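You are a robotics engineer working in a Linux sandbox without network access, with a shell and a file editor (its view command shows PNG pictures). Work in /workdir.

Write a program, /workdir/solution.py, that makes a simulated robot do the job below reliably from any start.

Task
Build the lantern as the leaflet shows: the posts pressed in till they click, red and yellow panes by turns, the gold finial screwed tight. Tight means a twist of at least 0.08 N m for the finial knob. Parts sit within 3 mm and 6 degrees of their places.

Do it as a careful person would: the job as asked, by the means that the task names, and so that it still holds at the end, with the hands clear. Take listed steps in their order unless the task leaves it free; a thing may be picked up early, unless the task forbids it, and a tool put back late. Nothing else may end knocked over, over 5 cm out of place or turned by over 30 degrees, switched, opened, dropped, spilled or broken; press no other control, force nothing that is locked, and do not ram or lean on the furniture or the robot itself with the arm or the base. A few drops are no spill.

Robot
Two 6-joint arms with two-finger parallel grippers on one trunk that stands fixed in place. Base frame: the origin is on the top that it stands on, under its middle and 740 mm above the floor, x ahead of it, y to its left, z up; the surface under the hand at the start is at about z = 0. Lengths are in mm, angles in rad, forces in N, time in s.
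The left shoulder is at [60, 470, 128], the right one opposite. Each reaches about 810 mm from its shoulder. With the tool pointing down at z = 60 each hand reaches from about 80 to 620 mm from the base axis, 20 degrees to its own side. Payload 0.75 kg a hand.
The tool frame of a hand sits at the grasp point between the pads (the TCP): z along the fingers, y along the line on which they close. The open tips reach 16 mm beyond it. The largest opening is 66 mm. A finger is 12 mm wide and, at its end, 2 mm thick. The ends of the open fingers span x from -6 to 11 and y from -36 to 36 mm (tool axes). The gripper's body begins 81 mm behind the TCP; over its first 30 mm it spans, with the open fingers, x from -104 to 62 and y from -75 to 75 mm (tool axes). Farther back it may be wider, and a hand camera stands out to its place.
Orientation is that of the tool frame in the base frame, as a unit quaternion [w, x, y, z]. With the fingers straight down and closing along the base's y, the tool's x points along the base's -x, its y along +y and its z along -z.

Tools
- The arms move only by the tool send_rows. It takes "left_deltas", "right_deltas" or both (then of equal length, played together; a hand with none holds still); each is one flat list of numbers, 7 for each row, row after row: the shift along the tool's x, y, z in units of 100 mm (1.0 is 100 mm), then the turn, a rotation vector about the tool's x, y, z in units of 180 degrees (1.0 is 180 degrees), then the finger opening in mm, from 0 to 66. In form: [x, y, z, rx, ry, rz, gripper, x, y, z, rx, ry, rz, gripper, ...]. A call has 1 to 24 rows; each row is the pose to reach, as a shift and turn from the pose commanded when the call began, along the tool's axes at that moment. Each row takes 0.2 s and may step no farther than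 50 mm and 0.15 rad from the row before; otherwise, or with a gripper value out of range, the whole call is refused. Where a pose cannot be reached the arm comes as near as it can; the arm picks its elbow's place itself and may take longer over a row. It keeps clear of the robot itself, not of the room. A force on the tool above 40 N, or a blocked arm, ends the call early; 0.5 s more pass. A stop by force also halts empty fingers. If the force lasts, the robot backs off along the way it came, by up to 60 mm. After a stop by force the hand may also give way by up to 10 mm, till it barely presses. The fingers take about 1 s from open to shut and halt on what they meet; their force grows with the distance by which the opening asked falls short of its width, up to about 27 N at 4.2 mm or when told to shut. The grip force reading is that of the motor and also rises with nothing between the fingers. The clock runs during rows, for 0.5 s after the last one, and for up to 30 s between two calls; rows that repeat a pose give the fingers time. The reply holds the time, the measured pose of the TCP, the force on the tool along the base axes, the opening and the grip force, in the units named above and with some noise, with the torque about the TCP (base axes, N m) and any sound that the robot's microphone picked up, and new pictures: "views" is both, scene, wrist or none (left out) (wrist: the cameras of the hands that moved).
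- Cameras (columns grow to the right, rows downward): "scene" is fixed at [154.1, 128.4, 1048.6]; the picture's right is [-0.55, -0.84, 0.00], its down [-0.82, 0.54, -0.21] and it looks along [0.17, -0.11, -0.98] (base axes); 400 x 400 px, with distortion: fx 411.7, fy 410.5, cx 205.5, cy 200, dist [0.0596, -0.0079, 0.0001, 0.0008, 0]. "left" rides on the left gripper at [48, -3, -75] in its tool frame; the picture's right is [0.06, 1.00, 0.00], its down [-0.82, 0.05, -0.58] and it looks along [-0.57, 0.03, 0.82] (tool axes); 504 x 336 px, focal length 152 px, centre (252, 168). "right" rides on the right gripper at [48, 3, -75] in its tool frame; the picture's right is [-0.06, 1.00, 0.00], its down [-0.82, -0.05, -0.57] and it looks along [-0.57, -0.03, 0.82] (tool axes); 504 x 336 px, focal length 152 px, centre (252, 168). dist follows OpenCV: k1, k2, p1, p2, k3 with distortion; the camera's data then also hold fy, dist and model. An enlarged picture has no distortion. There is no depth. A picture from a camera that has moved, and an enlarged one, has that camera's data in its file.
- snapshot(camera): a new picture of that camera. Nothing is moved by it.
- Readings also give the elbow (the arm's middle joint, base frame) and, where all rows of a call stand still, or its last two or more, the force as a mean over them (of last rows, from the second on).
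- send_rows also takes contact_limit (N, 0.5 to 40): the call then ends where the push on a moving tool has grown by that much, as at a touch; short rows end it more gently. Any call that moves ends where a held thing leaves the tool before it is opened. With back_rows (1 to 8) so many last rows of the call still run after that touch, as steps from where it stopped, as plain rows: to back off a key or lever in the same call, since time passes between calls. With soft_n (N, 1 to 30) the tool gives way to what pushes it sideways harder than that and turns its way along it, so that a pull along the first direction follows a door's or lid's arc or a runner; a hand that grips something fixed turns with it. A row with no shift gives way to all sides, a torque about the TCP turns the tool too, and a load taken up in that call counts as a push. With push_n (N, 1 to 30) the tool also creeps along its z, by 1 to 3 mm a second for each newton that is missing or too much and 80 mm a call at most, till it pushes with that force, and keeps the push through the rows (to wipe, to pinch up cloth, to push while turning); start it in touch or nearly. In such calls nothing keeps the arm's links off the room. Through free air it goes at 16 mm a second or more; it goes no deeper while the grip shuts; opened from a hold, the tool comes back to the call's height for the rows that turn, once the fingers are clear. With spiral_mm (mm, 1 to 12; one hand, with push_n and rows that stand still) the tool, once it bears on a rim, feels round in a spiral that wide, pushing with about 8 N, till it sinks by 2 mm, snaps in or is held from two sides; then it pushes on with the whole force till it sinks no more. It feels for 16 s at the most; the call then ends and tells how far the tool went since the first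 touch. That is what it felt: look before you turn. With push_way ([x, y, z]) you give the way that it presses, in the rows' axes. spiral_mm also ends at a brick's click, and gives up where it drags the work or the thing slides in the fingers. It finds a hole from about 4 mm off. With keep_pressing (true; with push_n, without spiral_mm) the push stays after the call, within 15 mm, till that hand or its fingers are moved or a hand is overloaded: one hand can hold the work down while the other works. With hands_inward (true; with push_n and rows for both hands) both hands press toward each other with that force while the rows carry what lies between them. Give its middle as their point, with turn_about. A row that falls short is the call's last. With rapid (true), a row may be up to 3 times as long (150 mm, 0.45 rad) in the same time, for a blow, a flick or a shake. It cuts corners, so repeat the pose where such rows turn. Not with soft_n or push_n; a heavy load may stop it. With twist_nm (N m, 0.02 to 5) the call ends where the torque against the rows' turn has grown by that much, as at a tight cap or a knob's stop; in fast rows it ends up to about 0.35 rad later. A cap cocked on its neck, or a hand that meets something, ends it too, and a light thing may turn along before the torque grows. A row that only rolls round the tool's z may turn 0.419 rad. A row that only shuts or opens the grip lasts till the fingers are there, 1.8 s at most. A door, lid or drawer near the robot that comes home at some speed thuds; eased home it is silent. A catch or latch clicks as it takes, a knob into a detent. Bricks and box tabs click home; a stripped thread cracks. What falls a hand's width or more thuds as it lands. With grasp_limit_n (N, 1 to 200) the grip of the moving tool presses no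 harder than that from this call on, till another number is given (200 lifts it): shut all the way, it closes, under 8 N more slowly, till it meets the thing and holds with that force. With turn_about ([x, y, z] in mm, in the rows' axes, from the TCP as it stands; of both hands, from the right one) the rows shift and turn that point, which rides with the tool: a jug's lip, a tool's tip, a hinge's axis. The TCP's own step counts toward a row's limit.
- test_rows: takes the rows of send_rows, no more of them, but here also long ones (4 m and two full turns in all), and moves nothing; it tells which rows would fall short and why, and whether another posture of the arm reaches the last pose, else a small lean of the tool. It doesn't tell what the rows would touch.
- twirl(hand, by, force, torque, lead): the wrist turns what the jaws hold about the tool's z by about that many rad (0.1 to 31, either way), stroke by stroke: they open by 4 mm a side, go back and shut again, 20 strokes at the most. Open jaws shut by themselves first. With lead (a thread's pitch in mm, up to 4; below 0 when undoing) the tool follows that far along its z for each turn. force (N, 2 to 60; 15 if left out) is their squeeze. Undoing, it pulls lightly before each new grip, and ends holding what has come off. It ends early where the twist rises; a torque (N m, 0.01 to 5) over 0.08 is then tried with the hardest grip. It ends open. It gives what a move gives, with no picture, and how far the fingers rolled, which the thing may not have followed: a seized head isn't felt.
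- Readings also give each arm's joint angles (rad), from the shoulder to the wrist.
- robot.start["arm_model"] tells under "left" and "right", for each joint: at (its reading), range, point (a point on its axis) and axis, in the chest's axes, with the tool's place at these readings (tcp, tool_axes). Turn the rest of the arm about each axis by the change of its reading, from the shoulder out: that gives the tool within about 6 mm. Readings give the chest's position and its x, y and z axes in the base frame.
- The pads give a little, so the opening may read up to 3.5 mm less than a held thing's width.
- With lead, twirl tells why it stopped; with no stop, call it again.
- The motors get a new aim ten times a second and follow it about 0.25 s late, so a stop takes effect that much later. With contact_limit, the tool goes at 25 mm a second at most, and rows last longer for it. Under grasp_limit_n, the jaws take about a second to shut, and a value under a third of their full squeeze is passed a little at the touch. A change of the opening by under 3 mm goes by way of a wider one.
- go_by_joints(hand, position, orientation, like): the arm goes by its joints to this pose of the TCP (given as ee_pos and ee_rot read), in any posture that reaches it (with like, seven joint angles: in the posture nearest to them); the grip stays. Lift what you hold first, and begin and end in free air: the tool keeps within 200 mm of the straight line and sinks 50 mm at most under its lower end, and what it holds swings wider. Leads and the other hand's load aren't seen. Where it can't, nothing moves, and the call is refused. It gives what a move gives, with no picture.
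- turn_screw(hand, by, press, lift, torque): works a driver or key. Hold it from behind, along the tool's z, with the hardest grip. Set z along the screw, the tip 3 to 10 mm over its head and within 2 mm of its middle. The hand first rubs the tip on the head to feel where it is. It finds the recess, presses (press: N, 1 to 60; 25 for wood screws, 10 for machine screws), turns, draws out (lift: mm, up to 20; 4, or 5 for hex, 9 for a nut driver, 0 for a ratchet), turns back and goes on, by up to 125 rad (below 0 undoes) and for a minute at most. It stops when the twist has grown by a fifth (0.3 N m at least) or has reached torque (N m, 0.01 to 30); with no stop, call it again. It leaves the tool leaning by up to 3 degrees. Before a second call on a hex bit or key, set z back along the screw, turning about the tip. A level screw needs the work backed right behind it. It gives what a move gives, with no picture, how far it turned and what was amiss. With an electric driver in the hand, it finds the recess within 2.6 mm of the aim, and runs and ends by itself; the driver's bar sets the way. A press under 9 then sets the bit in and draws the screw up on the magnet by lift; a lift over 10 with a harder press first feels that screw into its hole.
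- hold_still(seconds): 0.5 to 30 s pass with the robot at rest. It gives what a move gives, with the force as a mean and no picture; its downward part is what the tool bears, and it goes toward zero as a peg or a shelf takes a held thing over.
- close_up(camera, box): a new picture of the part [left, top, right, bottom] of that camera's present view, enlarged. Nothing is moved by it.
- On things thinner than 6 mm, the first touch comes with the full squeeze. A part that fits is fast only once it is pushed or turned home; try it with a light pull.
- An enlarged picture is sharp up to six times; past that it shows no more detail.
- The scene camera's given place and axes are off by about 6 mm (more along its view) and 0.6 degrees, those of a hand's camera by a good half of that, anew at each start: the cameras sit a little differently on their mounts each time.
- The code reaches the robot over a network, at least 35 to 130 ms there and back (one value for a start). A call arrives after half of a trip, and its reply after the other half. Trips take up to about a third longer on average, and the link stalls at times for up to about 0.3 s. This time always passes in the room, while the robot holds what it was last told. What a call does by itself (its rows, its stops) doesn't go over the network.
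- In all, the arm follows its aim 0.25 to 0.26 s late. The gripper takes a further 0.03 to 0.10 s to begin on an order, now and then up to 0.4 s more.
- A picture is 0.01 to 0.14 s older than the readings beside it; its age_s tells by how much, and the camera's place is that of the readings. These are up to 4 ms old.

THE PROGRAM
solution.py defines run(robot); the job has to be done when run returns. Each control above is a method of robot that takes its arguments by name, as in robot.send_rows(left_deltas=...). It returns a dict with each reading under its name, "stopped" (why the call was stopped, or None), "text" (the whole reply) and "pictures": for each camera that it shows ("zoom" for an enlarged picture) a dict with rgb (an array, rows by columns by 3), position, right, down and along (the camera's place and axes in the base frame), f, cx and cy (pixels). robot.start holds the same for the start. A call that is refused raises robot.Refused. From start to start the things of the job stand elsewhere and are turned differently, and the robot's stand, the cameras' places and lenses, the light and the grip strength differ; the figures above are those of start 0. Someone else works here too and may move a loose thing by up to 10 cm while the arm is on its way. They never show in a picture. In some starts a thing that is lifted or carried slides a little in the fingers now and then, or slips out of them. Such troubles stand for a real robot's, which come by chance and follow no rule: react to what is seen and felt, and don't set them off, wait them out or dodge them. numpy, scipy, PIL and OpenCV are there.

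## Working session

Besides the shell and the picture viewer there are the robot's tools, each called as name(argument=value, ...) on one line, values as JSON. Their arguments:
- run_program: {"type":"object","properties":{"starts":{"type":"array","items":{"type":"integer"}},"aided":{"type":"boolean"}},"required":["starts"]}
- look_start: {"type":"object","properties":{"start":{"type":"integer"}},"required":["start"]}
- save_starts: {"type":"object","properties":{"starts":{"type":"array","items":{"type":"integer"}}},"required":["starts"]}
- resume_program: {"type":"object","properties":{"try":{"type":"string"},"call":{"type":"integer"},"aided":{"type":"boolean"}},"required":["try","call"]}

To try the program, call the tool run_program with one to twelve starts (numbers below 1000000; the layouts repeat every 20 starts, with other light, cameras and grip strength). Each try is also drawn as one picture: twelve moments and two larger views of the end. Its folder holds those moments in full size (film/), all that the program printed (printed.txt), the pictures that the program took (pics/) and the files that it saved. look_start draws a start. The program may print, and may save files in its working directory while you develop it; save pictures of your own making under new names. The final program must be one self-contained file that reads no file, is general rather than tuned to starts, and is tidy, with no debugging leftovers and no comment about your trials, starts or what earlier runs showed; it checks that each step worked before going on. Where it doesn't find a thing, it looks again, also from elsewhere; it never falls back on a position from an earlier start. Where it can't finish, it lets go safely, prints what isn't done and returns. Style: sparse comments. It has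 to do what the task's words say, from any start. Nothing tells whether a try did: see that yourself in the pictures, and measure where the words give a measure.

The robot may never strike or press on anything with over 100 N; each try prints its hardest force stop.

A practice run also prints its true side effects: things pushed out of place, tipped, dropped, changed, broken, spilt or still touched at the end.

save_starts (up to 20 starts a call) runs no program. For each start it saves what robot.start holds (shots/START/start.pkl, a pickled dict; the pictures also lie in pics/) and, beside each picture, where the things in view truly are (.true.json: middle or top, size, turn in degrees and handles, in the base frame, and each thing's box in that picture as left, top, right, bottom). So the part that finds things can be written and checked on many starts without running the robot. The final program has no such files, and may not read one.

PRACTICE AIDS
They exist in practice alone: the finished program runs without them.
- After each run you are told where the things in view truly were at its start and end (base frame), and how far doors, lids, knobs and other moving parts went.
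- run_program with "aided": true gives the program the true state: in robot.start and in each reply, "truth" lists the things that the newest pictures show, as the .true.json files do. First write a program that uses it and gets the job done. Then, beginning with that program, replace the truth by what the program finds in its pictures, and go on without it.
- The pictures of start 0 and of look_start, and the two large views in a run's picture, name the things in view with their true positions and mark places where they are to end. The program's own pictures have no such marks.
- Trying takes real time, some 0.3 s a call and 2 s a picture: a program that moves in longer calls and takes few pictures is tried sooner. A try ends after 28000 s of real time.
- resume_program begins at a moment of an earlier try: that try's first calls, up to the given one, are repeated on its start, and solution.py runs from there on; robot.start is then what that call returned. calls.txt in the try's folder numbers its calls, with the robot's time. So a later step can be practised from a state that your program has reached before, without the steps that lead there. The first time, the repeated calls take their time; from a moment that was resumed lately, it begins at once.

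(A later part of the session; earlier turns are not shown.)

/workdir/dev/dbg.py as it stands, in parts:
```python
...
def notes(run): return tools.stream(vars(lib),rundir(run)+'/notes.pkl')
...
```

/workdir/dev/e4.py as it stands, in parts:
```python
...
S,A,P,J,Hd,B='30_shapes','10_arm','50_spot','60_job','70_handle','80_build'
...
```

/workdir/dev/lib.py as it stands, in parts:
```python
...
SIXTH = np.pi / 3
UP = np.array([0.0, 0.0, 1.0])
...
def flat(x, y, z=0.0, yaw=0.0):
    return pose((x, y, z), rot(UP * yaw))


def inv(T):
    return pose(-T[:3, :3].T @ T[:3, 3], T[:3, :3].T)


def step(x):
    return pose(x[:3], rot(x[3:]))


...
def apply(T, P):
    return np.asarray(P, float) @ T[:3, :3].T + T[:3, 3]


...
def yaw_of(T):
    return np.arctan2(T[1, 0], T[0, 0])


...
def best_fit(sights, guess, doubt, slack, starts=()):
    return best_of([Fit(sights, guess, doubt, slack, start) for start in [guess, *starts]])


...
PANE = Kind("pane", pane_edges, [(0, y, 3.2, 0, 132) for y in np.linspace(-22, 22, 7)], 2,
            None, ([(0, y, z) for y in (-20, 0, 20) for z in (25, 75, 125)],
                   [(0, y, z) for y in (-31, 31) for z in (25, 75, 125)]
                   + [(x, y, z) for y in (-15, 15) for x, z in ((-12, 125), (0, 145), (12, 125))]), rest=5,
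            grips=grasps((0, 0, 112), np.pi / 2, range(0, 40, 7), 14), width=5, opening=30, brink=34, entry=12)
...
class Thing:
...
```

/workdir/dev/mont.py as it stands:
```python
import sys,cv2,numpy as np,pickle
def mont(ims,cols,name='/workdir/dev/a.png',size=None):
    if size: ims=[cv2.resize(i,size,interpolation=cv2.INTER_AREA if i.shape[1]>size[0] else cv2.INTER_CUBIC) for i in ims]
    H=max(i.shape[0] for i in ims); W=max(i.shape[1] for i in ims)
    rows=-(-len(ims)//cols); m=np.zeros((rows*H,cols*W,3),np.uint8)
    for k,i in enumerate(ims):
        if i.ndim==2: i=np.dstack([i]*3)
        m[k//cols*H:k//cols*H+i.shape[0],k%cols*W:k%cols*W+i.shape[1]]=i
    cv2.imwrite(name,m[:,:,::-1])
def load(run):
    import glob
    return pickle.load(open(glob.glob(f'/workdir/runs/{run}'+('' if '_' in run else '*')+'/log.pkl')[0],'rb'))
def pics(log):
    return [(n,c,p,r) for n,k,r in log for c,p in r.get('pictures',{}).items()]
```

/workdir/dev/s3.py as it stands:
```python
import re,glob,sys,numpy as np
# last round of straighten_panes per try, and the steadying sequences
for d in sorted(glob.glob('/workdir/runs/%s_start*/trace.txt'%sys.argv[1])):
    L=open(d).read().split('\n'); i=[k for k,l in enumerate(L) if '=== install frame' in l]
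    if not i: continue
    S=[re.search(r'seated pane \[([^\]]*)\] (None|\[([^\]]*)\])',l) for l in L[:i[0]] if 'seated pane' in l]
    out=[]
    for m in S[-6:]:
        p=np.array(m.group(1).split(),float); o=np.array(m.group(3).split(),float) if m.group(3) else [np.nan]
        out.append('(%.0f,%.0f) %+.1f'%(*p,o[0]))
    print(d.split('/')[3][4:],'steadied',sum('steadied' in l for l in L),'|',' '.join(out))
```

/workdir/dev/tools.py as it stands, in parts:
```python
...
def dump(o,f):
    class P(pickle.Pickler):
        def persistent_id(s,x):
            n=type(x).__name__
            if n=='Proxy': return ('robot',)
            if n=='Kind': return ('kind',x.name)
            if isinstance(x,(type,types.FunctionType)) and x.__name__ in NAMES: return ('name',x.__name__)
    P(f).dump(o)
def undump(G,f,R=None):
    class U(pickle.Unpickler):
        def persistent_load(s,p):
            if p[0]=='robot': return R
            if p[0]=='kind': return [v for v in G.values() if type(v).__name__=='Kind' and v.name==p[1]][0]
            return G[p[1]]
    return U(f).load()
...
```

```bash
cd /workdir/dev; sed -i "s/if 'seated pane' in l\]/if '] seated pane' in l]/" s3.py; python3 s3.py 039; python3 s3.py 031; python3 s3.py 030
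```

```text
start55 steadied 5 | (249,-15) -1.8 (308,-15) +0.6 (249,-117) -1.2 (219,-66) -0.9 (337,-66) -0.1 (308,-117) +0.8
start56 steadied 6 | (241,-8) +0.2 (300,-7) +0.6 (243,-110) -0.9 (213,-60) -0.6 (330,-57) +0.1 (302,-109) +0.3
start57 steadied 2 | (267,-24) -0.0 (326,-24) -0.0 (266,-126) +0.3 (237,-74) -0.4 (355,-76) +0.4 (325,-126) +0.2
start58 steadied 5 | (257,-20) -0.1 (315,-20) -1.2 (257,-122) -0.8 (227,-71) -0.4 (345,-71) -0.0 (316,-122) -0.6
start59 steadied 3 | (256,-21) -0.1 (315,-21) +0.3 (256,-123) -1.1 (226,-72) -0.8 (344,-72) +0.2 (315,-123) +0.4
start60 steadied 2 | (252,-22) -0.0 (311,-22) +0.1 (251,-124) -0.8 (222,-72) -0.5 (340,-73) -1.4 (310,-124) +0.6
start61 steadied 3 | (251,-22) +0.0 (310,-23) +0.3 (251,-124) -1.1 (222,-73) -0.9 (339,-74) +0.1 (310,-125) +0.8
start62 steadied 1 | (356,-27) -1.4 (328,25) -0.0 (269,26) -0.5 (239,-24) -0.1 (267,-76) -0.2 (326,-77) +0.2
start63 steadied 4 | (255,32) -0.6 (314,32) -0.5 (255,-70) +1.3 (226,-20) -0.2 (343,-19) +0.0 (314,-70) -1.4
start64 steadied 1 | (269,-17) -0.7 (328,-17) -0.7 (268,-119) +0.9 (239,-68) +0.5 (357,-69) +0.4 (327,-119) -0.7
start65 steadied 3 | (264,-23) -0.2 (323,-22) +0.0 (264,-125) -0.1 (235,-74) +0.0 (353,-73) +0.3 (323,-124) +0.2
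start66 steadied 2 | (265,-23) -0.4 (324,-24) -0.1 (263,-125) +0.3 (234,-73) -0.3 (352,-76) +0.1 (321,-126) -1.9
start39 steadied 3 | (257,-21) -0.3 (316,-21) -0.1 (256,-123) -0.3 (227,-72) +0.0 (345,-72) +0.6 (315,-123) +0.2
start44 steadied 3 | (267,-17) -0.4 (326,-17) -0.7 (267,-119) -0.6 (238,-68) -0.0 (355,-68) +0.1 (326,-119) -0.3
start45 steadied 2 | (265,-22) -0.4 (324,-22) -0.3 (265,-124) -0.7 (236,-73) +0.5 (354,-73) +0.2 (324,-124) -0.1
start46 steadied 2 | (264,-23) -0.2 (323,-24) +0.3 (263,-125) -0.9 (234,-74) -0.9 (352,-75) +0.1 (322,-126) +0.3
start47 steadied 3 | (263,27) -0.4 (322,26) -0.8 (263,-75) -0.1 (233,-24) +0.6 (351,-25) +0.2 (321,-76) +0.3
start48 steadied 4 | (253,-75) +0.9 (312,27) -0.3 (253,27) -0.6 (224,-24) -0.5 (342,-24) +0.2 (312,-75) -0.3
start49 steadied 2 | (257,-22) -0.2 (315,-22) +0.0 (257,-124) -0.3 (227,-73) -0.4 (345,-72) +0.3 (316,-124) +0.4
start50 steadied 6 | (232,-72) -0.3 (350,-71) +0.6 (321,-122) +3.3 (321,-122) +3.0 (321,-122) +3.1 (321,-122) -0.0
start51 steadied 3 | (261,35) +0.1 (320,35) -0.4 (261,-67) +0.9 (232,-16) +0.2 (350,-16) +0.4 (320,-67) -0.3
start52 steadied 1 | (253,-18) -0.1 (312,-18) -0.3 (254,-120) -0.0 (224,-70) -0.5 (342,-69) -0.1 (313,-120) -0.1
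start53 steadied 5 | (255,29) -0.0 (314,28) -0.1 (254,-73) +0.4 (225,-22) +0.4 (343,-23) -0.4 (313,-74) +0.1
start54 steadied 5 | (264,28) -0.3 (323,28) -0.1 (264,-74) +0.4 (235,-23) +0.0 (352,-23) +0.2 (323,-74) +0.3
start32 steadied 3 | (313,-19) -0.3 (254,-121) -0.4 (225,-70) -0.4 (342,-70) +2.0 (313,-121) +0.2 (343,-70) +0.9
start33 steadied 5 | (223,-22) -0.7 (341,-23) -2.5 (311,-74) +0.2 (342,-22) -3.9 (342,-22) -3.8 (342,-22) +0.1
start34 steadied 3 | (264,28) -0.7 (323,28) +0.2 (264,-74) +0.6 (235,-23) +0.2 (352,-23) +0.2 (323,-74) -0.2
start35 steadied 3 | (249,-14) +0.1 (308,-14) -0.0 (250,-116) -0.2 (220,-65) -0.1 (338,-65) +0.7 (308,-116) +0.4
start36 steadied 3 | (240,-11) -0.3 (299,-9) +0.2 (243,-112) -0.3 (212,-62) -0.6 (330,-59) +0.3 (302,-111) +0.4
start37 steadied 2 | (268,-23) -0.3 (327,-24) +0.2 (266,-125) -0.6 (238,-73) -0.8 (356,-75) +0.2 (325,-126) +0.4
start38 steadied 4 | (257,-21) +0.3 (316,-20) +0.5 (258,-123) +0.2 (228,-72) -0.8 (346,-71) +0.1 (317,-122) -0.0
start40 steadied 5 | (252,-22) +1.3 (310,-22) +0.2 (251,-124) -0.3 (222,-72) -0.4 (339,-74) +0.1 (309,-124) -0.0
start41 steadied 4 | (252,-22) -0.3 (311,-23) +0.0 (251,-124) -0.1 (222,-73) -0.8 (340,-74) +0.1 (310,-125) +0.2
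start42 steadied 2 | (357,-24) +0.4 (328,27) -0.0 (269,28) +0.6 (239,-23) -0.1 (268,-74) -0.1 (327,-75) -0.6
start43 steadied 4 | (255,32) -1.1 (314,33) -0.3 (256,-70) +0.4 (226,-19) +0.5 (344,-18) +0.3 (314,-69) +0.3
```

```bash
cd /workdir/dev; sed -n 1,400p parts/20_vision.py; cat dbg.py | head -40
```

```text
# ---------------------------------------------------------------- edges

# An edge sample is a row: point, tangent, outward direction, and the weights of
# red, green and blue whose sum rises outward (all zero: any contrast).
ANY = (0, 0, 0)
REDDER = (1, 0, 0)
GREYER = (-0.5, 0, 0.5)
LESS_GOLD = (0, -0.5, 0.5)
LESS_BRASS = (-0.2, -0.3, 0.5)
LESS_GREEN = (0.3, -0.6, 0.3)
BRIGHTER = (0.33, 0.34, 0.33)
DARKER = (-0.33, -0.34, -0.33)


def segment(a, b, outward, rise, spacing=4.0, trim=1.0):
    a, b = np.array(a, float), np.array(b, float)
    length = norm(b - a)
    along = np.linspace(trim, length - trim, max(2, int(length / spacing)))[:, None]
    tangent = (b - a) / length
    return np.c_[a + along * tangent, np.tile(np.r_[tangent, outward, rise], (len(along), 1))]


def outline(corners, rise, spacing=4.0, trim=1.0):
    corners = np.array(corners, float)
    middle = corners.mean(0)
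    return np.vstack([segment(a, b, (a + b) / 2 - middle, rise, spacing, trim)
                      for a, b in zip(corners, np.roll(corners, -1, 0))])


def hexagon(radius, z=0.0):
    return np.array([polar(radius, k * SIXTH, z) for k in range(6)])


def arc(middle, radius, rise, n=16, toward=0.0, half=np.pi):
    a = toward + half * (2 * np.arange(n) + 1 - n) / n
    out = np.c_[np.cos(a), np.sin(a), 0 * a]
    return np.c_[middle + radius * out, np.cross(UP, out), out, np.tile(rise, (n, 1))]


def flanks(eye, low, high, rise, spacing=4.0):
    """The two outlines of an upright cone or cylinder between two (radius, z)."""
    toward = np.arctan2(eye[1], eye[0])
    slope = (high[0] - low[0]) / (high[1] - low[1])
    spread = np.arccos(np.clip((low[0] + slope * (eye[2] - low[1])) / norm(eye[:2]), -1, 1))
    return np.vstack([segment(polar(low[0], a, low[1]), polar(high[0], a, high[1]),
                              polar(1, a), rise, spacing, 0.5)
                      for a in (toward - spread, toward + spread)])


def lathe(eye, profile, rise, spacing):
    """The outline of a turned body with this profile of (radius, z)."""
    radii, heights = np.array(profile, float).T
    edges = np.vstack([arc((0, 0, z), r, rise, int(2 * np.pi * r / spacing) + 4) for r, z in profile]
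                      + [flanks(eye, a, b, rise, spacing) for a, b in zip(profile, profile[1:])])
    z = np.r_[heights, np.arange(heights[0], heights[-1], 0.5)]
    along = (z - eye[2]) / (edges[:, 2:3] - eye[2])
    off_axis = norm(eye[:2] + along[..., None] * (edges[:, None, :2] - eye[:2]))
    return edges[(off_axis - np.interp(z, heights, radii)).min(1) > -0.05]


def prism(eye, corners, height, rise, spacing):
    """The outline of a convex upright prism on these corners."""
    ends = np.roll(corners, -1, 0)
    outward = np.cross(ends - corners, UP)
    outward /= norm(outward)[:, None]
    facing = ((eye - corners) * outward).sum(1) > 0
    top, edges = UP * height, []
    for k, (a, b) in enumerate(zip(corners, ends)):
        edges.append(segment(a, b, -UP, rise, spacing) if facing[k]
                     else segment(a + top, b + top, outward[k], rise, spacing))
        if facing[k] != facing[k - 1]:
            edges.append(segment(a, a + top, outward[k - facing[k]], rise, spacing))
    return np.vstack(edges)


def moved(T, edges):
    R = T[:3, :3].T
    return np.c_[apply(T, edges[:, :3]), edges[:, 3:6] @ R, edges[:, 6:9] @ R, edges[:, 9:]]


class View:
    """A picture, the poses of camera and tool, and a mask of what is covered."""

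    def __init__(self, picture, T, tool):
        self.rgb = picture["rgb"]
        self.light = (self.rgb.astype(np.float32) / 255) ** 2.2
        self.f = picture["f"]
        self.centre = np.array([picture["cx"], picture["cy"]]) - 0.5
        self.size = np.array(self.rgb.shape[1::-1])
        self.T, self.tool = T, tool
        self.covered = np.zeros(self.rgb.shape[:2], np.uint8)

    def pixels(self, P):
        X = apply(inv(self.T), P)
        return np.where(X[..., 2:] > 3, self.centre + self.f * X[..., :2] / np.maximum(X[..., 2:], 3), -1e4)

    def sample(self, image, uv, outside=0.0):
        uv = np.clip(uv, -1e4, 1e4).astype(np.float32)
        return cv2.remap(image, uv[..., 0], uv[..., 1], cv2.INTER_LINEAR, borderValue=outside)

    def cover(self, P, mark=255):
        uv = self.pixels(P)
        uv = uv[uv[:, 0] != -1e4]
        if len(uv) > 2:
            hull = cv2.convexHull(np.clip(uv, -2e4, 2e4).astype(np.int32))
            cv2.fillConvexPoly(self.covered, hull, mark)
            cv2.polylines(self.covered, [hull], True, mark, 6)

    def without(self, things):
        """The same view with these things marked as covering it."""
        view = copy.copy(self)
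        view.covered = self.covered.copy()
        for thing in things:
            for hull in thing.kind.hulls:
                view.cover(apply(thing.T, hull))
        return view

    def shows(self, P, border=3):
        uv = self.pixels(P)
        inside = ((uv > border) & (uv < self.size - border - 1)).all(-1)
        x, _, z = apply(inv(self.tool), P).T
        before_fingers = x > np.interp(z, (-60, 18, 250), (27, 9, -44))
        return inside & (self.sample(self.covered, uv[None])[0] <= FINGER_MARK * before_fingers)

    def find_edges(self, edges, reach):
        """For each sample: the picture's nearest matching edge, its normal, and its strength."""
        uv = self.pixels(edges[:, :3])
        along = self.pixels(edges[:, :3] + 0.05 * edges[:, 3:6]) - uv
        along /= norm(along)[:, None] + 1e-12
        normal = along[:, ::-1] * (-1, 1)
        out = self.pixels(edges[:, :3] + 0.01 * edges[:, 6:9]) - uv
        normal *= np.where((out * normal).sum(1) < 0, -1, 1)[:, None]
        s = np.arange(-reach - 3, reach + 3.1, 0.5)
        line = uv[:, None] + s[:, None] * normal[:, None]
        profile = sum(self.sample(self.light, line + k * along[:, None]) for k in (-1.5, 0, 1.5)) / 3
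        level = gaussian_filter1d(profile, 8, axis=1) + 0.008
        slope = gaussian_filter1d(profile, 1.8, axis=1, order=1)
        rise = edges[:, None, 9:]

        def rate(change):
            return np.where(rise.any(2), (change * rise).sum(2), norm(change) / 1.7)

        score = rate(slope / level[:, [len(s) // 2]])
        peaks = np.zeros_like(score)
        is_peak = (score[:, 1:-1] >= score[:, :-2]) & (score[:, 1:-1] > score[:, 2:])
        peaks[:, 1:-1] = np.where(is_peak, rate(slope / level)[:, 1:-1], 0)
        ranked = np.minimum(peaks, 0.5 * peaks + 0.05) * np.exp(-(s / reach) ** 2) * (abs(s) <= reach)
        best, k = np.clip(ranked.argmax(1), 1, len(s) - 2), np.arange(len(edges))
        a, b, c = score[k, best - 1], score[k, best], score[k, best + 1]
        offset = s[best] + np.clip(0.25 * (a - c) / np.minimum(a - 2 * b + c, -1e-9), -0.5, 0.5)
        return uv + offset[:, None] * normal, normal, peaks[k, best] * (ranked[k, best] > 0)


class Fit:
    """A pose fitted to the edges in some sights, each a view and a shape.

    `doubt` is the spread of the guess (shift and turn along its own axes, or a covariance);
    `slack` is how far, in mm, the edges are looked for at first.
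    """

    def __init__(self, sights, guess, doubt, slack, start=None):
        doubt = np.array(doubt, float)
        prior = np.linalg.inv(np.diag(doubt ** 2) if doubt.ndim == 1 else doubt)
        self.T = guess if start is None else start
        for shrink in (1, 0.7, 0.45, 0.25, 0.1, 0):
            found = [self.match(view, shape, slack * shrink) for view, shape in sights]
            for _ in range(3):
                self.info, pull = np.zeros((6, 6)), np.zeros(6)
                self.seen = self.good = 0
                for match in found:
                    pull += self.weigh(*match)
                pull += prior @ gap_between(guess, self.T)
                self.T = self.T @ step(-np.linalg.solve(self.info + prior, pull))
        self.share = self.good / max(self.seen, 1)
        off = gap_between(guess, self.T)
        self.surprise = 0.5 * off @ prior @ off

    def match(self, view, shape, slack):
        eye = apply(inv(self.T), view.T[:3, 3])
        edges = shape(eye)
        edges = edges[view.shows(apply(self.T, edges[:, :3]))]
        if not len(edges):
            return view, edges[:, :3], np.zeros((0, 2)), np.zeros((0, 2)), np.zeros(0), 1
        reach = max(2.5, slack * view.f / np.median(norm(edges[:, :3] - eye)))
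        return (view, edges[:, :3], *view.find_edges(moved(self.T, edges), reach), reach)

    def weigh(self, view, points, target, normal, strength, reach):
        C = inv(view.T) @ self.T
        X = apply(C, points)
        X[:, 2] = np.maximum(X[:, 2], 3)
        miss = ((view.centre + view.f * X[:, :2] / X[:, 2:] - target) * normal).sum(1)
        push = np.c_[normal, -(normal * X[:, :2]).sum(1) / X[:, 2]] * view.f / X[:, 2:] @ C[:3, :3]
        J = np.c_[push, np.cross(points, push)]
        weight = np.clip(strength / 0.04 - 0.25, 0, 1) / (1 + (miss / (0.4 * reach)) ** 2) ** 2
        weight *= (2.5 / reach) ** 0.5
        self.info += J.T @ (J * weight[:, None])
        self.seen += len(points)
        self.good += int(((abs(miss) < 1.2) & (strength > 0.02)).sum())
        return J.T @ (weight * miss)


def best_of(fits):
    n = max(fit.seen for fit in fits)
    return max(fits, key=lambda fit: n * fit.good / (fit.seen + 0.1 * n + 1) - fit.surprise)


def best_fit(sights, guess, doubt, slack, starts=()):
    return best_of([Fit(sights, guess, doubt, slack, start) for start in [guess, *starts]])
from mont import *
from lib import *
np.set_printoptions(suppress=True,linewidth=170,precision=2)
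K6=np.array([1,1,1,57.3,57.3,57.3])
class Fake:
    def __init__(s,st): s.start=st
def bright(i): return (255*(i/255.)**.6).astype(np.uint8)
def draw(v,items,sc=1):
    im=bright(v.rgb); im[v.covered>0]=im[v.covered>0]//2+np.array([0,0,70],np.uint8)
    im=cv2.resize(im,None,fx=sc,fy=sc,interpolation=cv2.INTER_CUBIC)
    for shape,T in items:
        E=moved(T,shape(apply(inv(T),v.T[:3,3]))); sh=v.shows(E[:,:3]); E=E[sh]
        if not len(E): continue
        uv=v.pixels(E[:,:3]); t,n,st=v.find_edges(E,2.5); ok=(st>.02)&(norm(t-uv)<1.2)
        for u,o in zip(uv,ok): cv2.circle(im,tuple(((u+.5)*sc*16-8).astype(int)),14,(0,255,0) if o else (255,0,255),-1,8,4)
    return im
def refine(items,shape,g,sig,reaches=(8,5,3,2.5,2.5),psig=(5,5,1,.02,.02,.2)):
    """items: list of (views,T); shape(g,eye); returns g and poses"""
    g=np.array(g,float); n=len(g); x=np.zeros(n+6*len(items)); sig=np.array(sig,float); psig=np.array(psig,float)
    def un(x): return g+x[:n]*sig,[T@step(x[n+6*i:n+6*i+6]*psig) for i,(V,T) in enumerate(items)]
    for reach in reaches:
        gg,Ts=un(x); M=[]
        for i,(V,_) in enumerate(items):
            for v in V:
                eye=apply(inv(Ts[i]),v.T[:3,3]); E=moved(Ts[i],shape(gg,eye)); M.append((i,v,eye,v.shows(E[:,:3]))+v.find_edges(E,reach))
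        def f(x):
            gg,Ts=un(x)
            return np.concatenate([((v.pixels(apply(Ts[i],shape(gg,eye)[:,:3]))-t)*nn).sum(1)*sh*np.clip(st/.04-.25,0,1) for i,v,eye,sh,t,nn,st in M]+[x*.5])
        o=least_squares(f,x,loss='cauchy',f_scale=reach/4,max_nfev=8); x=o.x
    return un(x)
def seg(a,b,out,rise,n=6):
    a,b=np.array(a,float),np.array(b,float); t=(b-a)/norm(b-a); u=np.linspace(.08,.92,n)[:,None]
    return np.c_[a+(b-a)*u,np.tile(np.r_[t,out,rise],(n,1))]
def fl(eye,low,high,rise,n=6):
    toward=np.arctan2(eye[1],eye[0]); slope=(high[0]-low[0])/(high[1]-low[1])
    spread=np.arccos(np.clip((low[0]+slope*(eye[2]-low[1]))/norm(eye[:2]),-1,1))
    return np.vstack([seg(polar(low[0],a,low[1]),polar(high[0],a,high[1]),polar(1,a),rise,n) for a in(toward-spread,toward+spread)])
def ol(c,rise,n=6):
    c=np.array(c,float); m=c.mean(0); return np.vstack([seg(a,b,(a+b)/2-m,rise,n) for a,b in zip(c,np.roll(c,-1,0))])
import tools,glob,lib
```

```bash
cd /workdir/dev; sed -n 40,70p dbg.py; cat > q20.py <<'EOF'
from dbg import *
import sys,pickle
from multiprocessing import Pool
def collect(run):
    out=[]; lant=None; k=0
    for n in notes(run):
        if n[1]!='fit': continue
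        if n[2].startswith('sight_lantern'): lant=n; k=0
        if n[2]=='sight_seated pane' and lant is not None and np.allclose(lant[3].T,n[3].T,atol=.5):
            out.append((run,n[0],lant[0],lant[6],lant[7],n[3],n[5],n[6],n[7]))
    return out
if __name__=='__main__':
    runs=[p.split('/')[3] for p in sorted(glob.glob('/workdir/runs/039_start*'))]
    data=[d for r in runs for d in collect(r)]
    with open('seated.pkl','wb') as f: tools.dump(data,f)
    print(len(data))
EOF
time python3 q20.py; nproc
```

```text
import tools,glob,lib
tools.slim(vars(lib))
def rundir(run): return glob.glob(f'/workdir/runs/{run}'+('' if '_' in run else '*'))[0]
def notes(run): return tools.stream(vars(lib),rundir(run)+'/notes.pkl')
def calls(run): return list(tools.stream({},rundir(run)+'/log.pkl'))
def cp(run,name): return tools.restore(vars(lib),rundir(run)+f'/cp_{name}.pkl',None)[0]
def overlay(v,E,label='',sc=1):
    im=draw(v,[(lambda e:E,np.eye(4))] if E is not None else [],sc); cv2.putText(im,label,(3,14),0,.5,(255,255,0),1); return im
def fits(N,sel=lambda n:True):
    return [overlay(n[3],n[4],f'{n[0]} {n[2]} {n[7]:.2f} {n[8]}') for n in N if n[1]=='fit' and sel(n)]
def side(v,xy,z0,z1,w,sc=6,grid=10):
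    xy=np.array(xy,float); n=np.r_[xy-v.T[:2,3],0]; n/=norm(n); t=np.cross(n,UP)
    a=np.arange(-w,w,1/sc); z=np.arange(z1,z0,-1/sc); P=np.r_[xy,0]+a[None,:,None]*t+z[:,None,None]*UP
    im=bright(v.sample(v.rgb,v.pixels(P)))
    for k,zz in enumerate(z):
        if abs(zz-grid*round(zz/grid))<.5/sc: im[k,::5]=(0,255,255); cv2.putText(im,str(int(round(zz))),(0,k),0,.4,(255,255,0))
    for k,aa in enumerate(a):
        if abs(aa-grid*round(aa/grid))<.5/sc: im[::5,k]=(0,255,255)
    return im
271
2
real	0m20.550s
user	0m18.939s
sys	0m1.629s
```

```bash
cd /workdir/dev; cat > q21.py <<'EOF'
from dbg import *
import pickle
from multiprocessing import Pool
cv2.setNumThreads(1)
D=tools.undump(vars(lib),open('seated.pkl','rb'))
def one(i):
    run,n,ln,T,ls,view,guess,old,share=D[i]
    level=flat(*T[:2,3],30,yaw_of(T)); P=T@inv(level)@guess
    th=Thing(PANE,P); mid=UP*66
    oldoff=apply(inv(guess)@old,mid)-mid
    s=np.sign(guess[:2,0]@(guess[:2,3]-level[:2,3]))
    starts=[P@step((0,0,0,0,a,0)) for a in(-.06,-.03,.03,.06)]
    fit=best_fit([(view,th.edges)],P,(.3,.5,.3,.003,.04,.005),3,starts)
    off=apply(inv(P)@fit.T,mid)-mid
    k=int(round((np.arctan2(*(guess[1::-1,3]-level[1::-1,3]))%(2*np.pi))/SIXTH))%6
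    eye=apply(inv(P),view.T[:3,3])
    return run[-2:],n,ln,k,s*oldoff[0],s*off[0],fit.share,share,fit.good,s*eye[0],eye[1],eye[2],ls
with Pool(2) as p: R=p.map(one,range(len(D)))
pickle.dump(R,open('q21.pkl','wb'))
last=None
for r in R:
    if r[2]!=last: print('\n',r[0],r[1],'%.2f'%r[12],end=': ')
    last=r[2]; print('%d %+.1f>%+.1f'%(r[3],r[4],r[5]),end=' | ') 
for k in(4,5):
    print(); print(np.histogram([abs(r[k]) for r in R],np.arange(0,4.6,.25))[0])
EOF
time python3 q21.py | cut -c1-140
```

```text
 55 491 0.77: 2 +1.1>+1.1 | 1 +2.6>+2.6 | 4 -3.6>-3.5 | 3 +2.5>+2.7 | 0 +1.9>+2.0 | 5 -2.6>-2.3 | 
 55 503 0.81: 1 +2.8>+2.9 | 
 55 507 0.78: 1 -0.2>-0.2 | 
 55 517 0.82: 4 -3.4>-3.4 | 
 55 523 0.77: 4 +0.5>+0.5 | 
 55 530 0.83: 3 +3.1>+3.0 | 
 55 534 0.80: 3 -2.0>-2.1 | 
 55 541 0.81: 3 -2.6>-2.6 | 
 55 545 0.77: 3 -2.9>-3.0 | 
 55 549 0.80: 3 +2.8>+2.8 | 
 55 557 0.83: 3 +0.1>+0.1 | 
 55 564 0.78: 0 +2.4>+2.4 | 
 55 572 0.81: 0 +3.5>+3.6 | 
 55 576 0.79: 0 -0.3>-0.3 | 
 55 583 0.75: 5 -1.9>-2.6 | 
 55 587 0.78: 5 +0.2>+0.1 | 
 55 593 0.73: 2 +1.8>+1.3 | 1 -0.6>-0.7 | 4 +1.2>+1.2 | 3 +0.9>+0.5 | 0 -0.1>-0.4 | 5 +0.8>+0.7 | 
 56 489 0.75: 2 +3.1>+3.1 | 1 -1.6>-1.9 | 4 +0.0>-0.1 | 3 -3.9>-4.0 | 0 +1.9>+2.2 | 5 -3.6>-3.8 | 
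 56 499 0.77: 2 +2.6>+2.9 | 
 56 509 0.76: 2 +2.4>+2.6 | 
 56 513 0.74: 2 +3.5>+3.7 | 
 56 520 0.74: 2 +0.2>-0.1 | 
 56 529 0.84: 1 -2.6>-2.6 | 
 56 533 0.84: 1 -3.7>-3.8 | 
 56 541 0.88: 1 -3.8>-3.9 | 
 56 551 0.87: 1 -3.5>-3.6 | 
 56 555 0.84: 1 +1.6>+1.5 | 
 56 564 0.77: 3 -4.2>-4.0 | 
 56 569 0.78: 3 -4.2>-4.0 | 
 56 575 0.80: 3 -0.2>-0.1 | 
 56 582 0.79: 0 +2.6>+2.6 | 
 56 587 0.76: 0 +4.0>+4.0 | 
 56 594 0.81: 0 +0.2>+0.2 | 
 56 601 0.78: 5 -3.5>-3.7 | 
 56 606 0.83: 5 +0.6>+0.4 | 
 56 612 0.72: 2 +0.3>-0.1 | 1 +2.1>+1.9 | 4 -0.7>-0.6 | 3 -0.2>-0.2 | 
 56 624 0.87: 1 +1.7>+1.5 | 
 56 628 0.88: 1 +2.1>+2.1 | 
 56 633 0.81: 1 -2.9>-3.0 | 
 56 639 0.82: 1 -3.8>-3.9 | 
 56 648 0.84: 1 +0.1>+0.1 | 
 56 654 0.76: 2 -0.2>-0.2 | 1 -0.6>-0.1 | 4 +0.9>-0.3 | 3 +0.6>+0.5 | 0 +0.0>+0.0 | 5 +0.3>+0.0 | 
 57 559 0.70: 2 +0.3>-0.1 | 1 +0.4>+0.1 | 4 +0.4>+0.1 | 3 +0.7>+0.0 | 0 -2.2>-2.5 | 5 +4.1>+4.0 | 
 57 569 0.74: 0 -2.6>-2.7 | 
 57 574 0.72: 0 +0.0>+0.0 | 
 57 581 0.76: 5 +4.1>+3.9 | 
 57 585 0.80: 5 +0.1>+0.0 | 
 57 591 0.72: 2 +0.0>-0.1 | 1 +0.0>-0.2 | 4 +0.3>+0.3 | 3 +0.4>+0.1 | 0 +0.4>+0.1 | 5 +0.2>+0.2 | 
 58 738 0.73: 2 +0.4>+0.0 | 1 -3.4>-3.7 | 4 -3.3>-3.3 | 3 +0.5>+0.3 | 0 +3.3>+3.3 | 5 +4.0>+3.9 | 
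 58 750 0.79: 1 -4.0>-4.3 | 
 58 755 0.80: 1 -3.8>-3.8 | 
 58 762 0.78: 1 -3.8>-3.9 | 
 58 772 0.75: 1 +2.4>+2.4 | 
 58 778 0.77: 1 +3.0>+3.1 | 
 58 785 0.74: 1 +3.8>+3.9 | 
 58 792 0.75: 1 -3.5>-3.3 | 
 58 800 0.75: 1 +2.6>+2.6 | 
 58 814 0.79: 4 -3.5>-3.6 | 
 58 820 0.75: 4 -0.3>-0.0 | 
 58 827 0.76: 0 +3.5>+3.6 | 
 58 831 0.84: 0 -0.4>-0.2 | 
 58 838 0.81: 5 +3.8>+3.9 | 
 58 843 0.80: 5 +3.1>+3.1 | 
 58 849 0.80: 5 -1.5>-1.5 | 
 58 855 0.72: 2 +0.3>-0.0 | 1 -2.5>-2.9 | 4 +0.6>+0.6 | 3 +0.4>+0.2 | 0 +0.1>-0.2 | 5 -1.1>-1.2 | 
 58 867 0.74: 1 -2.9>-2.8 | 
 58 877 0.79: 1 -3.8>-3.9 | 
 58 887 0.76: 1 +1.4>+1.5 | 
 58 893 0.75: 2 +0.0>+0.5 | 1 +1.2>+1.2 | 4 +0.8>-0.7 | 3 +0.4>+0.3 | 0 -0.0>-0.2 | 5 -0.6>-1.6 | 
 59 472 0.75: 2 +4.1>+3.9 | 1 -3.2>-3.7 | 4 +0.6>+0.5 | 3 +0.3>+0.2 | 0 +1.8>+1.8 | 5 +0.1>-0.1 | 
 59 482 0.72: 2 +3.6>+3.8 | 
 59 492 0.71: 2 +3.7>+3.8 | 
 59 498 0.74: 2 +0.0>-0.2 | 
 59 507 0.75: 1 -3.9>-3.9 | 
 59 514 0.76: 1 -3.9>-3.9 | 
 59 518 0.74: 1 -4.0>-3.9 | 
 59 527 0.78: 1 +0.0>+0.1 | 
 59 536 0.74: 0 +1.6>+1.8 | 
 59 546 0.74: 0 +2.8>+2.8 | 
 59 552 0.81: 0 -3.1>-3.2 | 
 59 557 0.77: 0 -3.9>-4.0 | 
 59 562 0.78: 0 -0.0>+0.0 | 
 59 568 0.78: 2 +0.1>-0.1 | 1 -0.3>-0.4 | 4 +1.1>+1.0 | 3 +0.8>+0.4 | 0 +0.2>-0.2 | 5 +0.4>+0.3 | 
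 60 488 0.74: 2 +0.1>-0.2 | 1 -0.1>-0.2 | 4 +1.4>+1.3 | 3 +0.7>+0.7 | 0 +3.9>+3.6 | 
 60 498 0.72: 0 +3.5>+3.5 | 
 60 507 0.68: 0 +3.2>+3.2 | 
 60 514 0.70: 0 -1.4>-1.5 | 
 60 521 0.78: 5 +3.9>+3.9 | 
 60 531 0.79: 5 +3.8>+3.9 | 
 60 539 0.70: 5 +0.1>+0.0 | 
 60 545 0.78: 2 +0.0>-0.2 | 1 -0.1>-0.4 | 4 +0.8>+0.8 | 3 +0.5>+0.2 | 0 -1.4>-1.8 | 
 61 523 0.71: 2 -0.2>-0.1 | 1 -1.6>-1.8 | 4 -3.4>-3.4 | 3 -2.8>-3.0 | 0 +0.2>-0.0 | 5 -0.0>-0.6 | 
 61 535 0.81: 1 -1.5>-1.6 | 
 61 539 0.72: 1 +2.0>+2.0 | 
 61 546 0.80: 1 -3.8>-4.0 | 
 61 552 0.81: 1 -4.1>-4.1 | 
 61 560 0.75: 1 +2.1>+2.1 | 
 61 565 0.77: 1 +4.1>+3.9 | 
 61 569 0.75: 1 -4.2>-4.1 | 
 61 576 0.75: 1 -3.7>-3.9 | 
 61 591 0.80: 4 -3.5>-3.5 | 
 61 596 0.72: 4 +4.0>+4.0 | 
 61 602 0.76: 4 +3.9>+4.0 | 
 61 612 0.78: 4 -0.1>+0.0 | 
 61 619 0.80: 3 -3.9>-3.8 | 
 61 623 0.84: 3 -0.4>+0.2 | 
 61 629 0.74: 2 -0.0>-0.2 | 1 -0.3>-0.6 | 4 +1.1>+1.0 | 
 62 502 0.74: 0 +3.6>+3.6 | 1 +0.1>-0.1 | 2 +0.1>-0.1 | 3 -0.1>-0.1 | 4 -0.0>-0.3 | 5 -0.3>-0.2 | 
 62 512 0.80: 0 +3.7>+3.6 | 
 62 522 0.72: 0 +4.0>+3.9 | 
 62 529 0.77: 0 +3.9>+3.9 | 
 62 534 0.73: 0 -1.7>-1.5 | 
 62 540 0.76: 0 -1.4>-1.8 | 1 +0.0>-0.6 | 2 +0.5>-0.5 | 3 +0.1>+0.0 | 4 +0.2>+0.5 | 5 +0.2>+0.4 | 
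 63 490 0.67: 2 +0.4>+0.6 | 1 +4.1>+3.6 | 4 -4.0>-3.8 | 3 -0.0>-0.1 | 0 +2.1>+1.9 | 5 +2.8>+2.9 | 
 63 502 0.79: 1 +3.8>+3.7 | 
 63 506 0.81: 1 +0.2>+0.1 | 
 63 516 0.68: 4 -3.4>-3.5 | 
 63 522 0.67: 4 +1.8>+1.8 | 
 63 527 0.66: 4 +2.1>+2.0 | 
 63 533 0.66: 4 -1.1>-1.4 | 
 63 540 0.62: 0 +2.0>+2.1 | 
 63 549 0.64: 0 +3.7>+3.7 | 
 63 553 0.65: 0 -0.3>-0.3 | 
 63 560 0.64: 5 +4.2>+4.1 | 
 63 564 0.68: 5 -1.6>-1.5 | 
 63 570 0.68: 2 +0.6>-0.7 | 1 +0.5>-0.8 | 
 64 477 0.76: 2 +0.3>-0.0 | 1 +0.8>+0.4 | 4 +1.2>+1.3 | 3 -0.4>-0.4 | 0 +3.0>+3.4 | 5 -0.5>-0.4 | 
 64 487 0.73: 0 +3.4>+3.4 | 
 64 492 0.72: 0 +0.2>+0.2 | 
 64 498 0.77: 2 +0.7>+0.2 | 1 +0.7>+0.3 | 4 +0.9>+1.1 | 3 -0.5>-0.5 | 0 +0.4>+0.4 | 5 -0.7>-0.5 | 
 65 479 0.77: 2 +0.3>+0.2 | 1 +0.9>+0.4 | 4 -0.1>-0.2 | 3 +3.8>+3.3 | 0 +2.7>+3.0 | 5 -3.2>-3.0 | 
 65 489 0.77: 3 +3.2>+3.4 | 
 65 497 0.82: 3 -2.3>-2.1 | 
 65 507 0.77: 3 -0.1>+0.0 | 
 65 514 0.71: 0 +3.1>+3.1 | 
 65 521 0.80: 0 -0.1>-0.0 | 
 65 528 0.73: 5 -3.3>-3.3 | 
 65 536 0.77: 5 +0.2>+0.2 | 
 65 542 0.82: 2 +0.2>+0.0 | 1 -0.0>-0.0 | 4 -0.1>-0.0 | 3 -0.0>-0.0 | 0 +0.3>+0.0 | 5 +0.2>+0.1 | 
 66 494 0.69: 2 -0.2>-0.1 | 1 +0.1>-0.2 | 4 -0.7>-0.6 | 3 -3.7>-3.7 | 0 +2.0>+1.7 | 5 -1.4>-1.5 | 
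 66 504 0.77: 3 -3.8>-3.8 | 
 66 510 0.77: 3 -3.0>-3.0 | 
 66 518 0.80: 3 +3.3>+3.3 | 
 66 524 0.80: 3 +0.1>+0.1 | 
 66 531 0.76: 0 +1.8>+1.7 | 
 66 536 0.78: 0 +1.9>+1.9 | 
 66 540 0.77: 0 +2.1>+2.1 | 
 66 550 0.71: 0 -2.0>-2.0 | 
 66 560 0.76: 0 -3.4>-3.6 | 
 66 565 0.76: 0 -3.6>-3.7 | 
 66 570 0.68: 0 -0.0>-0.0 | 
 66 576 0.79: 2 +0.4>+0.1 | 1 +0.1>-0.1 | 4 -0.3>-0.2 | 3 +0.3>+0.1 | 0 +0.1>-0.0 | 5 -1.9>-1.8 | 
[62 35 18  9  8  8  7 12  9  5 10  9 11 12 18 24 14  0]

[79 28 13  3  6  6 10 14  8  3 10 11  9 11 21 31  7  1]
real	0m14.506s
user	0m23.308s
sys	0m0.447s
```

```bash
cd /workdir/runs; awk -F'[][ ]' '$2>=100 && $2<=200' 039_start58/trace.txt | grep -vE "fit (slide|sight_load)" | cut -c1-210 | head -40
```

```text
[100 166s]   fit sight candle slack 6 moved [ 1.43  1.36 -0.23] [ 0.22 -0.27 -0.  ] share 0.89 good 84 at [464.43 -70.64  -0.23]
[102 168s]   fit sight candle slack 2.5 moved [ 0.18  0.07 -0.08] [ 0.03 -0.1  -0.  ] share 0.83 good 79 at [464.61 -70.57  -0.31]
[105 176s] take candle cream right True gap 36.5 lean 14 hold dev [-0.43  0.    0.17  0.    0.01  0.  ]
[106 176s] sight_load [ 0.82 -0.06  0.42 -0.06 -0.92  0.  ]
[109 182s]   fit sight_lantern slack 2.5 moved [-0.48  0.04 -0.16] [-0.01  0.07  0.05] share 1.00 good 201 at [285.63 -70.93  29.84]
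[110 182s] sight_slide [0. 0. 0. 0. 0. 0.]
[110 182s] line_up [285.62 -70.93  17.84] q [1.05 0.27 1.7  0.01 0.95 0.06] gap 36.5
[115 189s]   peck 6.15 off [0.47 0.37]
[116 191s]   press 1 short [0.79 1.72 1.07]  F [0.1, 2.9, 10.0] gap 36.5
[119 196s] LET GO right [285.62 -70.93  17.84]
[120 196s]   fit sight_seated candle slack 3 moved [-0.    0.29  0.54] [0.   0.09 0.  ] share 0.72 good 68 at [285.63 -70.64  18.54]
[120 196s] seated candle [285.63 -70.93] [0.28 0.1  0.54]
[120 196s] checkpoint 1
[120 196s] === install post 1
[123 201s]   fit sight post holder slack 6 moved [-0.99 -0.19 -1.32] [0.05 0.04 0.23] share 0.98 good 56 at [473.58  80.88  -1.32]
[124 201s]   fit sight post slack 6 moved [-0.56 -0.69 -0.12] [ 0.02  0.11 -0.  ] share 0.91 good 102 at [458.63  23.87   5.88]
[126 203s]   fit sight post holder slack 2.5 moved [ 0.37  0.15 -0.9 ] [0.04 0.03 0.03] share 0.98 good 60 at [473.95  81.03  -0.9 ]
[127 203s]   fit sight post slack 2.5 moved [ 0.01  0.24 -0.36] [-0.01 -0.04 -0.  ] share 0.88 good 99 at [459.04  24.25   5.52]
[128 205s]    <send_rows>  stopped in row 3 (right hand): the force on the tool changed by as much as was asked; the commanded pose now lies on the row's line, as far along as t
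[128 205s] TROUBLE right arm stopped: stopped in row 3 (right hand): the force on the tool changed by as much as was asked; the commanded pose now lies on the row's line, as far along as the tool got ['fetch', 
[140 222s] find post 0.33 [467.04 -19.25] 0
[143 227s]   fit sight post slack 6 moved [ 6.02  2.7  -0.11] [ 0.04  0.08 -0.  ] share 0.17 good 19 at [473.06 -16.55   5.89]
[143 227s] take post brown right False gap 29.9 lean 24 hold dev 
[154 243s] find post 0.25 [272.04 205.25] 0
[188 297s] find post 0.5 [458.5  23.5] 0
[191 305s]   fit sight post slack 6 moved [ 0.45  0.7  -0.24] [ 0.01  0.05 -0.  ] share 0.94 good 105 at [458.95  24.2    5.76]
[193 307s]   fit sight post slack 2.5 moved [0.31 0.73 0.31] [ 0.11 -0.07 -0.  ] share 0.92 good 103 at [459.26  24.92   6.06]
[194 309s]    <send_rows>  stopped in row 3 (right hand): the force on the tool changed by as much as was asked; the commanded pose now lies on the row's line, as far along as t
[194 309s] TROUBLE right arm stopped: stopped in row 3 (right hand): the force on the tool changed by as much as was asked; the commanded pose now lies on the row's line, as far along as the tool got ['fetch', 
```

```bash
cd /workdir/runs; awk -F'[][ ]' '$2>=70 && $2<=200' 039_start57/trace.txt | grep -vE "fit (slide)" | cut -c1-170 | head -60
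```

```text
[70 109s]   fit sight_base slack 7 moved [ 0.46 -1.5  -2.67] [-2.93 -1.11 -1.57] share 0.99 good 344 at [283.36 -86.85  40.8 ]
[73 113s]   fit sight_base slack 7 moved [-1.21 -2.55 -9.55] [-3.1  -0.02  0.26] share 0.99 good 344 at [280.15 -86.38  34.92]
[76 118s]   fit sight_base slack 7 moved [0.5  1.3  3.59] [-2.6   0.48 -0.2 ] share 0.99 good 345 at [278.57 -87.09  33.59]
[80 126s]   fit sight_base slack 7 moved [ 2.35 -2.83 -7.37] [-2.25 -0.11  0.48] share 1.00 good 348 at [279.07 -85.77  36.51]
[80 126s] left 8 [ 0.76  0.29  0.14 -1.45  2.08  2.   -0.5   1.16 -5.8  -0.06 -0.18 -0.38 19.6  -2.99  0.86] [295.89 -74.65  30.  ] 29.10915216159212
[95 147s] find pane 0.42 [ 431.44 -311.56] -2
[95 147s] find post 0.52 [489.57 171.07] 35
[95 147s] find roof 0.82 [ 164. -303.] -14
[95 147s] find frame 0.65 [198.5 168. ] 18
[95 147s] find candle 0.67 [439.5 -27.5] 0
[95 147s] find finial 0.81 [ 436. -154.] 0
[95 147s] checkpoint 0
[95 147s] === install candle 0
[100 162s]   fit sight candle slack 6 moved [ 2.11 -2.45  0.26] [ 0.19 -0.27  0.  ] share 0.81 good 77 at [441.61 -29.95   0.26]
[102 164s]   fit sight candle slack 2.5 moved [0.1  0.09 0.39] [ 0.22 -0.06  0.  ] share 0.79 good 75 at [441.71 -29.87   0.64]
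[106 173s] take candle cream right True gap 36.3 lean 14 hold dev [-0.84  0.   -1.83  0.   -0.16  0.  ]
[107 173s]   fit sight_load candle 1 share 0.78 good 52
[107 173s] sight_load [ 0.33  0.1   1.62  0.09 -1.5  -0.  ]
[110 178s]   fit sight_lantern slack 2.5 moved [ 0.2   0.18 -0.06] [ 0.   -0.05 -0.  ] share 1.00 good 181 at [296.1  -74.48  29.94]
[111 178s] sight_slide [0. 0. 0. 0. 0. 0.]
[111 178s] line_up [296.11 -74.48  17.94] q [1.03 0.29 1.67 0.04 1.   0.09] gap 36.3
[115 184s]   peck 5.52 off [-0.05 -0.77]
[116 186s]   press 1 short [0.68 0.98 2.35]  F [1.3, 1.8, 10.7] gap 36.3
[117 188s]   press 3 short [0.59 1.05 2.35]  F [-0.5, -1.8, 9.1] gap 36.3
[122 196s]   fit sight_load candle 9 share 0.79 good 53
[122 196s] sight_load [ 0.12  0.03 -0.45 -0.03 -0.02 -0.  ]
[125 202s]   fit sight_lantern slack 2.5 moved [-0.1  -0.05 -0.07] [-0.02 -0.02  0.03] share 1.00 good 179 at [296.   -74.53  29.93]
[126 202s] sight_slide [0. 0. 0. 0. 0. 0.]
[126 202s] line_up [296.   -74.53  17.93] q [1.04 0.29 1.66 0.04 1.   0.09] gap 36.3
[131 209s]   peck 6.41 off [0.18 0.63]
[132 212s]   press 1 short [1.2  0.98 1.83]  F [0.6, 2.2, 11.9] gap 36.3
[133 214s]   press 3 short [1.24 0.95 1.89]  F [-1.2, -1.2, 11.2] gap 36.3
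[138 221s]   fit sight_load candle 9 share 0.76 good 51
[138 221s] sight_load [ 0.01  0.01  0.02  0.07 -0.03  0.  ]
[141 228s]   fit sight_lantern slack 2.5 moved [ 0.19  0.2  -0.04] [-0.03 -0.02  0.01] share 1.00 good 177 at [296.19 -74.32  29.96]
[142 228s] sight_slide [0. 0. 0. 0. 0. 0.]
[142 228s] line_up [296.2  -74.33  17.96] q [1.04 0.29 1.66 0.04 1.   0.09] gap 36.3
[145 233s]   peck 6.28 off [ 0.07 -0.59]
[146 235s]   press 1 short [0.66 0.76 2.01]  F [1.7, 1.7, 11.8] gap 36.3
[147 237s]   press 3 short [0.71 0.77 1.86]  F [0.0, -0.8, 11.2] gap 36.3
[149 240s] TROUBLE the candle does not go into its place ['build', 'put_candle', 'install', 'install', 'fit_in']
[153 244s]   fit sight_load candle 1 share 0.73 good 49
[153 244s] sight_load [ 0.24 -0.09 -1.03 -0.15  0.41 -0.  ]
[156 249s] sight_slide [0. 0. 0. 0. 0. 0.]
[156 249s] line_up [441.71 -29.87   0.64] q [0.86 0.73 0.98 0.02 1.24 0.17] gap 36.3
[161 256s]   peck 7.65 off [-0.61 -0.85]
[162 258s]   press 1 short [1.3  1.52 0.23]  F [8.5, 10.3, 8.5] gap 36.3
[165 262s] LET GO right [441.71 -29.87   0.64]
[168 266s]   fit sight_lantern slack 5 moved [-0.16 -0.06 -0.06] [ 0.05 -0.08 -0.06] share 1.00 good 347 at [296.03 -74.38  29.94]
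[171 270s]   fit sight candle slack 6 moved [ 1.39  1.7  -0.09] [ 0.25 -0.29  0.  ] share 0.82 good 77 at [443.1  -28.17   0.55]
[173 272s]   fit sight candle slack 2.5 moved [0.13 0.2  0.08] [ 0.13 -0.08  0.  ] share 0.79 good 75 at [443.23 -27.97   0.63]
[178 282s] take candle cream right True gap 36.3 lean 14 hold dev [-0.24  0.    1.26  0.    0.13  0.  ]
[179 282s]   fit sight_load candle 1 share 0.72 good 48
[179 282s] sight_load [ 0.09  0.02  0.4  -0.04 -0.99 -0.  ]
[182 287s]   fit sight_lantern slack 2.5 moved [ 0.18 -0.38 -0.01] [-0.05 -0.05 -0.05] share 1.00 good 177 at [296.21 -74.76  29.99]
[183 287s] sight_slide [0. 0. 0. 0. 0. 0.]
[183 287s] line_up [296.22 -74.77  17.99] q [1.03 0.28 1.68 0.04 0.98 0.09] gap 36.3
[188 294s]   peck 7.71 off [ 0.06 -0.17]
[189 296s]   press 1 short [1.07 1.47 1.32]  F [2.1, 2.7, 10.1] gap 36.3
[192 300s] LET GO right [296.22 -74.77  17.99]
```

```bash
cd /workdir/dev; cat q1.py; python3 q1.py 039_start58 121 131 | cut -c1-230; python3 q1.py 039_start58 190 196 | cut -c1-230; awk -F'[][ ]' '$2>=200 && $2<=440' ../runs/039_start58/trace.txt | grep -E "take|find|TROUBLE|install|LET" | cut -c1-110
```

```text
from dbg import *
import sys
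run=sys.argv[1]; a,b=int(sys.argv[2]),int(sys.argv[3])
C=calls(run)
for i in range(a,b+1):
    n,k,r=C[i]
    if 'time' not in r: print(i,n); continue
    h='left' if ('left_deltas' in k or k.get('hand')=='left') else 'right'
    print(i,n[:9],h[0],len(k.get(h+'_deltas',[]))//7,r['time'],r[h+'_ee_pos'],'F',r[h+'_contact_force'],'T',r[h+'_torque'],'g',r[h+'_finger_gap'],r[h+'_grasp_force'],r.get('heard',''),r.get('stopped') or '')
121 send_rows r 15 199.8 [458.6, 24.4, 194.9] F [8.7, 9.0, 2.8] T [-0.07, 0.07, -0.01] g 30.6 0.1  
122 go_by_joi r 0 200.6 [458.6, 24.3, 194.9] F [9.6, 11.2, 4.4] T [-0.12, 0.12, 0.0] g 30.6 0.1  
123 close_up
124 close_up
125 send_rows r 7 203.2 [456.4, 22.6, 174.5] F [-8.6, -10.3, -6.4] T [0.15, -0.14, -0.03] g 30.6 0.0  
126 close_up
127 close_up
128 send_rows r 10 205.2 [456.2, 22.5, 170.3] F [5.1, 5.5, 2.5] T [-0.06, 0.0, -0.03] g 30.6 0.0  stopped in row 3 (right hand): the force on the tool changed by as much as was asked; the commanded pose now lies on the row's line,
129 go_by_joi r 0 206.0 [455.9, 22.1, 170.3] F [-8.4, -9.0, -5.8] T [0.22, -0.2, -0.04] g 30.6 0.0  
130 send_rows r 1 206.7 [455.9, 22.2, 170.5] F [-7.2, -9.4, -6.2] T [0.24, -0.2, -0.01] g 30.6 0.1  
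131 send_rows r 10 209.4 [456.0, 21.1, 222.0] F [-2.9, -4.5, -2.7] T [-0.02, 0.1, -0.02] g 30.6 0.0  
190 go_by_joi r 0 304.7 [457.2, 22.1, 195.1] F [-1.5, -0.5, -2.1] T [0.02, -0.02, 0.0] g 29.9 0.0  
191 close_up
192 send_rows r 7 307.1 [458.3, 22.8, 170.1] F [-2.4, -2.7, -4.3] T [0.24, -0.12, 0.0] g 29.9 0.0  
193 close_up
194 send_rows r 9 308.6 [457.4, 22.9, 163.2] F [7.6, 9.3, 1.3] T [-0.15, 0.26, 0.03] g 29.9 0.1  stopped in row 3 (right hand): the force on the tool changed by as much as was asked; the commanded pose now lies on the row's line, 
195 go_by_joi r 0 309.4 [457.6, 22.7, 161.5] F [-5.8, -6.3, -4.8] T [0.25, -0.14, 0.01] g 29.9 0.1  
196 send_rows r 1 310.2 [457.6, 22.7, 161.8] F [-5.4, -5.6, -5.5] T [0.23, -0.15, 0.0] g 29.9 0.0  
[206 326s] find post 0.34 [465.76 -18.58] 0
[209 331s] take post brown right False gap 29.9 lean 36 hold dev 
[220 347s] find post 0.29 [549.26 -20.08] 0
[254 401s] find post 0.52 [459.  23.] 0
[271 427s] take post brown left True gap 13.4 lean 36 hold dev [ 1.24  0.    1.07  0.   -0.19  0.  ]
[285 448s] LET GO left [ 285.28 -139.15   18.83]
[285 448s] === install post 2
[294 465s] TROUBLE right arm stopped: stopped in row 3 (right hand): the force on the tool changed by as much 
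[306 482s] find post 0.33 [466.98 -18.81] 0
[309 487s] take post brown right False gap 29.9 lean 24 hold dev 
[320 503s] find post 0.28 [443.48 181.19] 0
[354 557s] find post 0.51 [460.   21.5] 0
[360 569s] TROUBLE right arm stopped: stopped in row 3 (right hand): the force on the tool changed by as much 
[372 586s] find post 0.35 [466.66 -19.43] 0
[385 606s] take post brown left True gap 13.4 lean 36 hold dev [ 1.36  0.    1.32  0.   -0.34  0.  ]
[398 626s] LET GO left [ 344.55 -105.81   19.1 ]
[398 626s] === install post 3
[409 642s] take post brown left True gap 13.4 lean 24 hold dev [-0.12  0.   -0.33  0.   -0.1   0.  ]
[421 662s] LET GO left [ 226.66 -104.48   18.28]
[421 662s] === install post 4
[432 678s] take post brown left True gap 13.4 lean 24 hold dev [ 0.51  0.   -0.01  0.   -0.2   0.  ]
```

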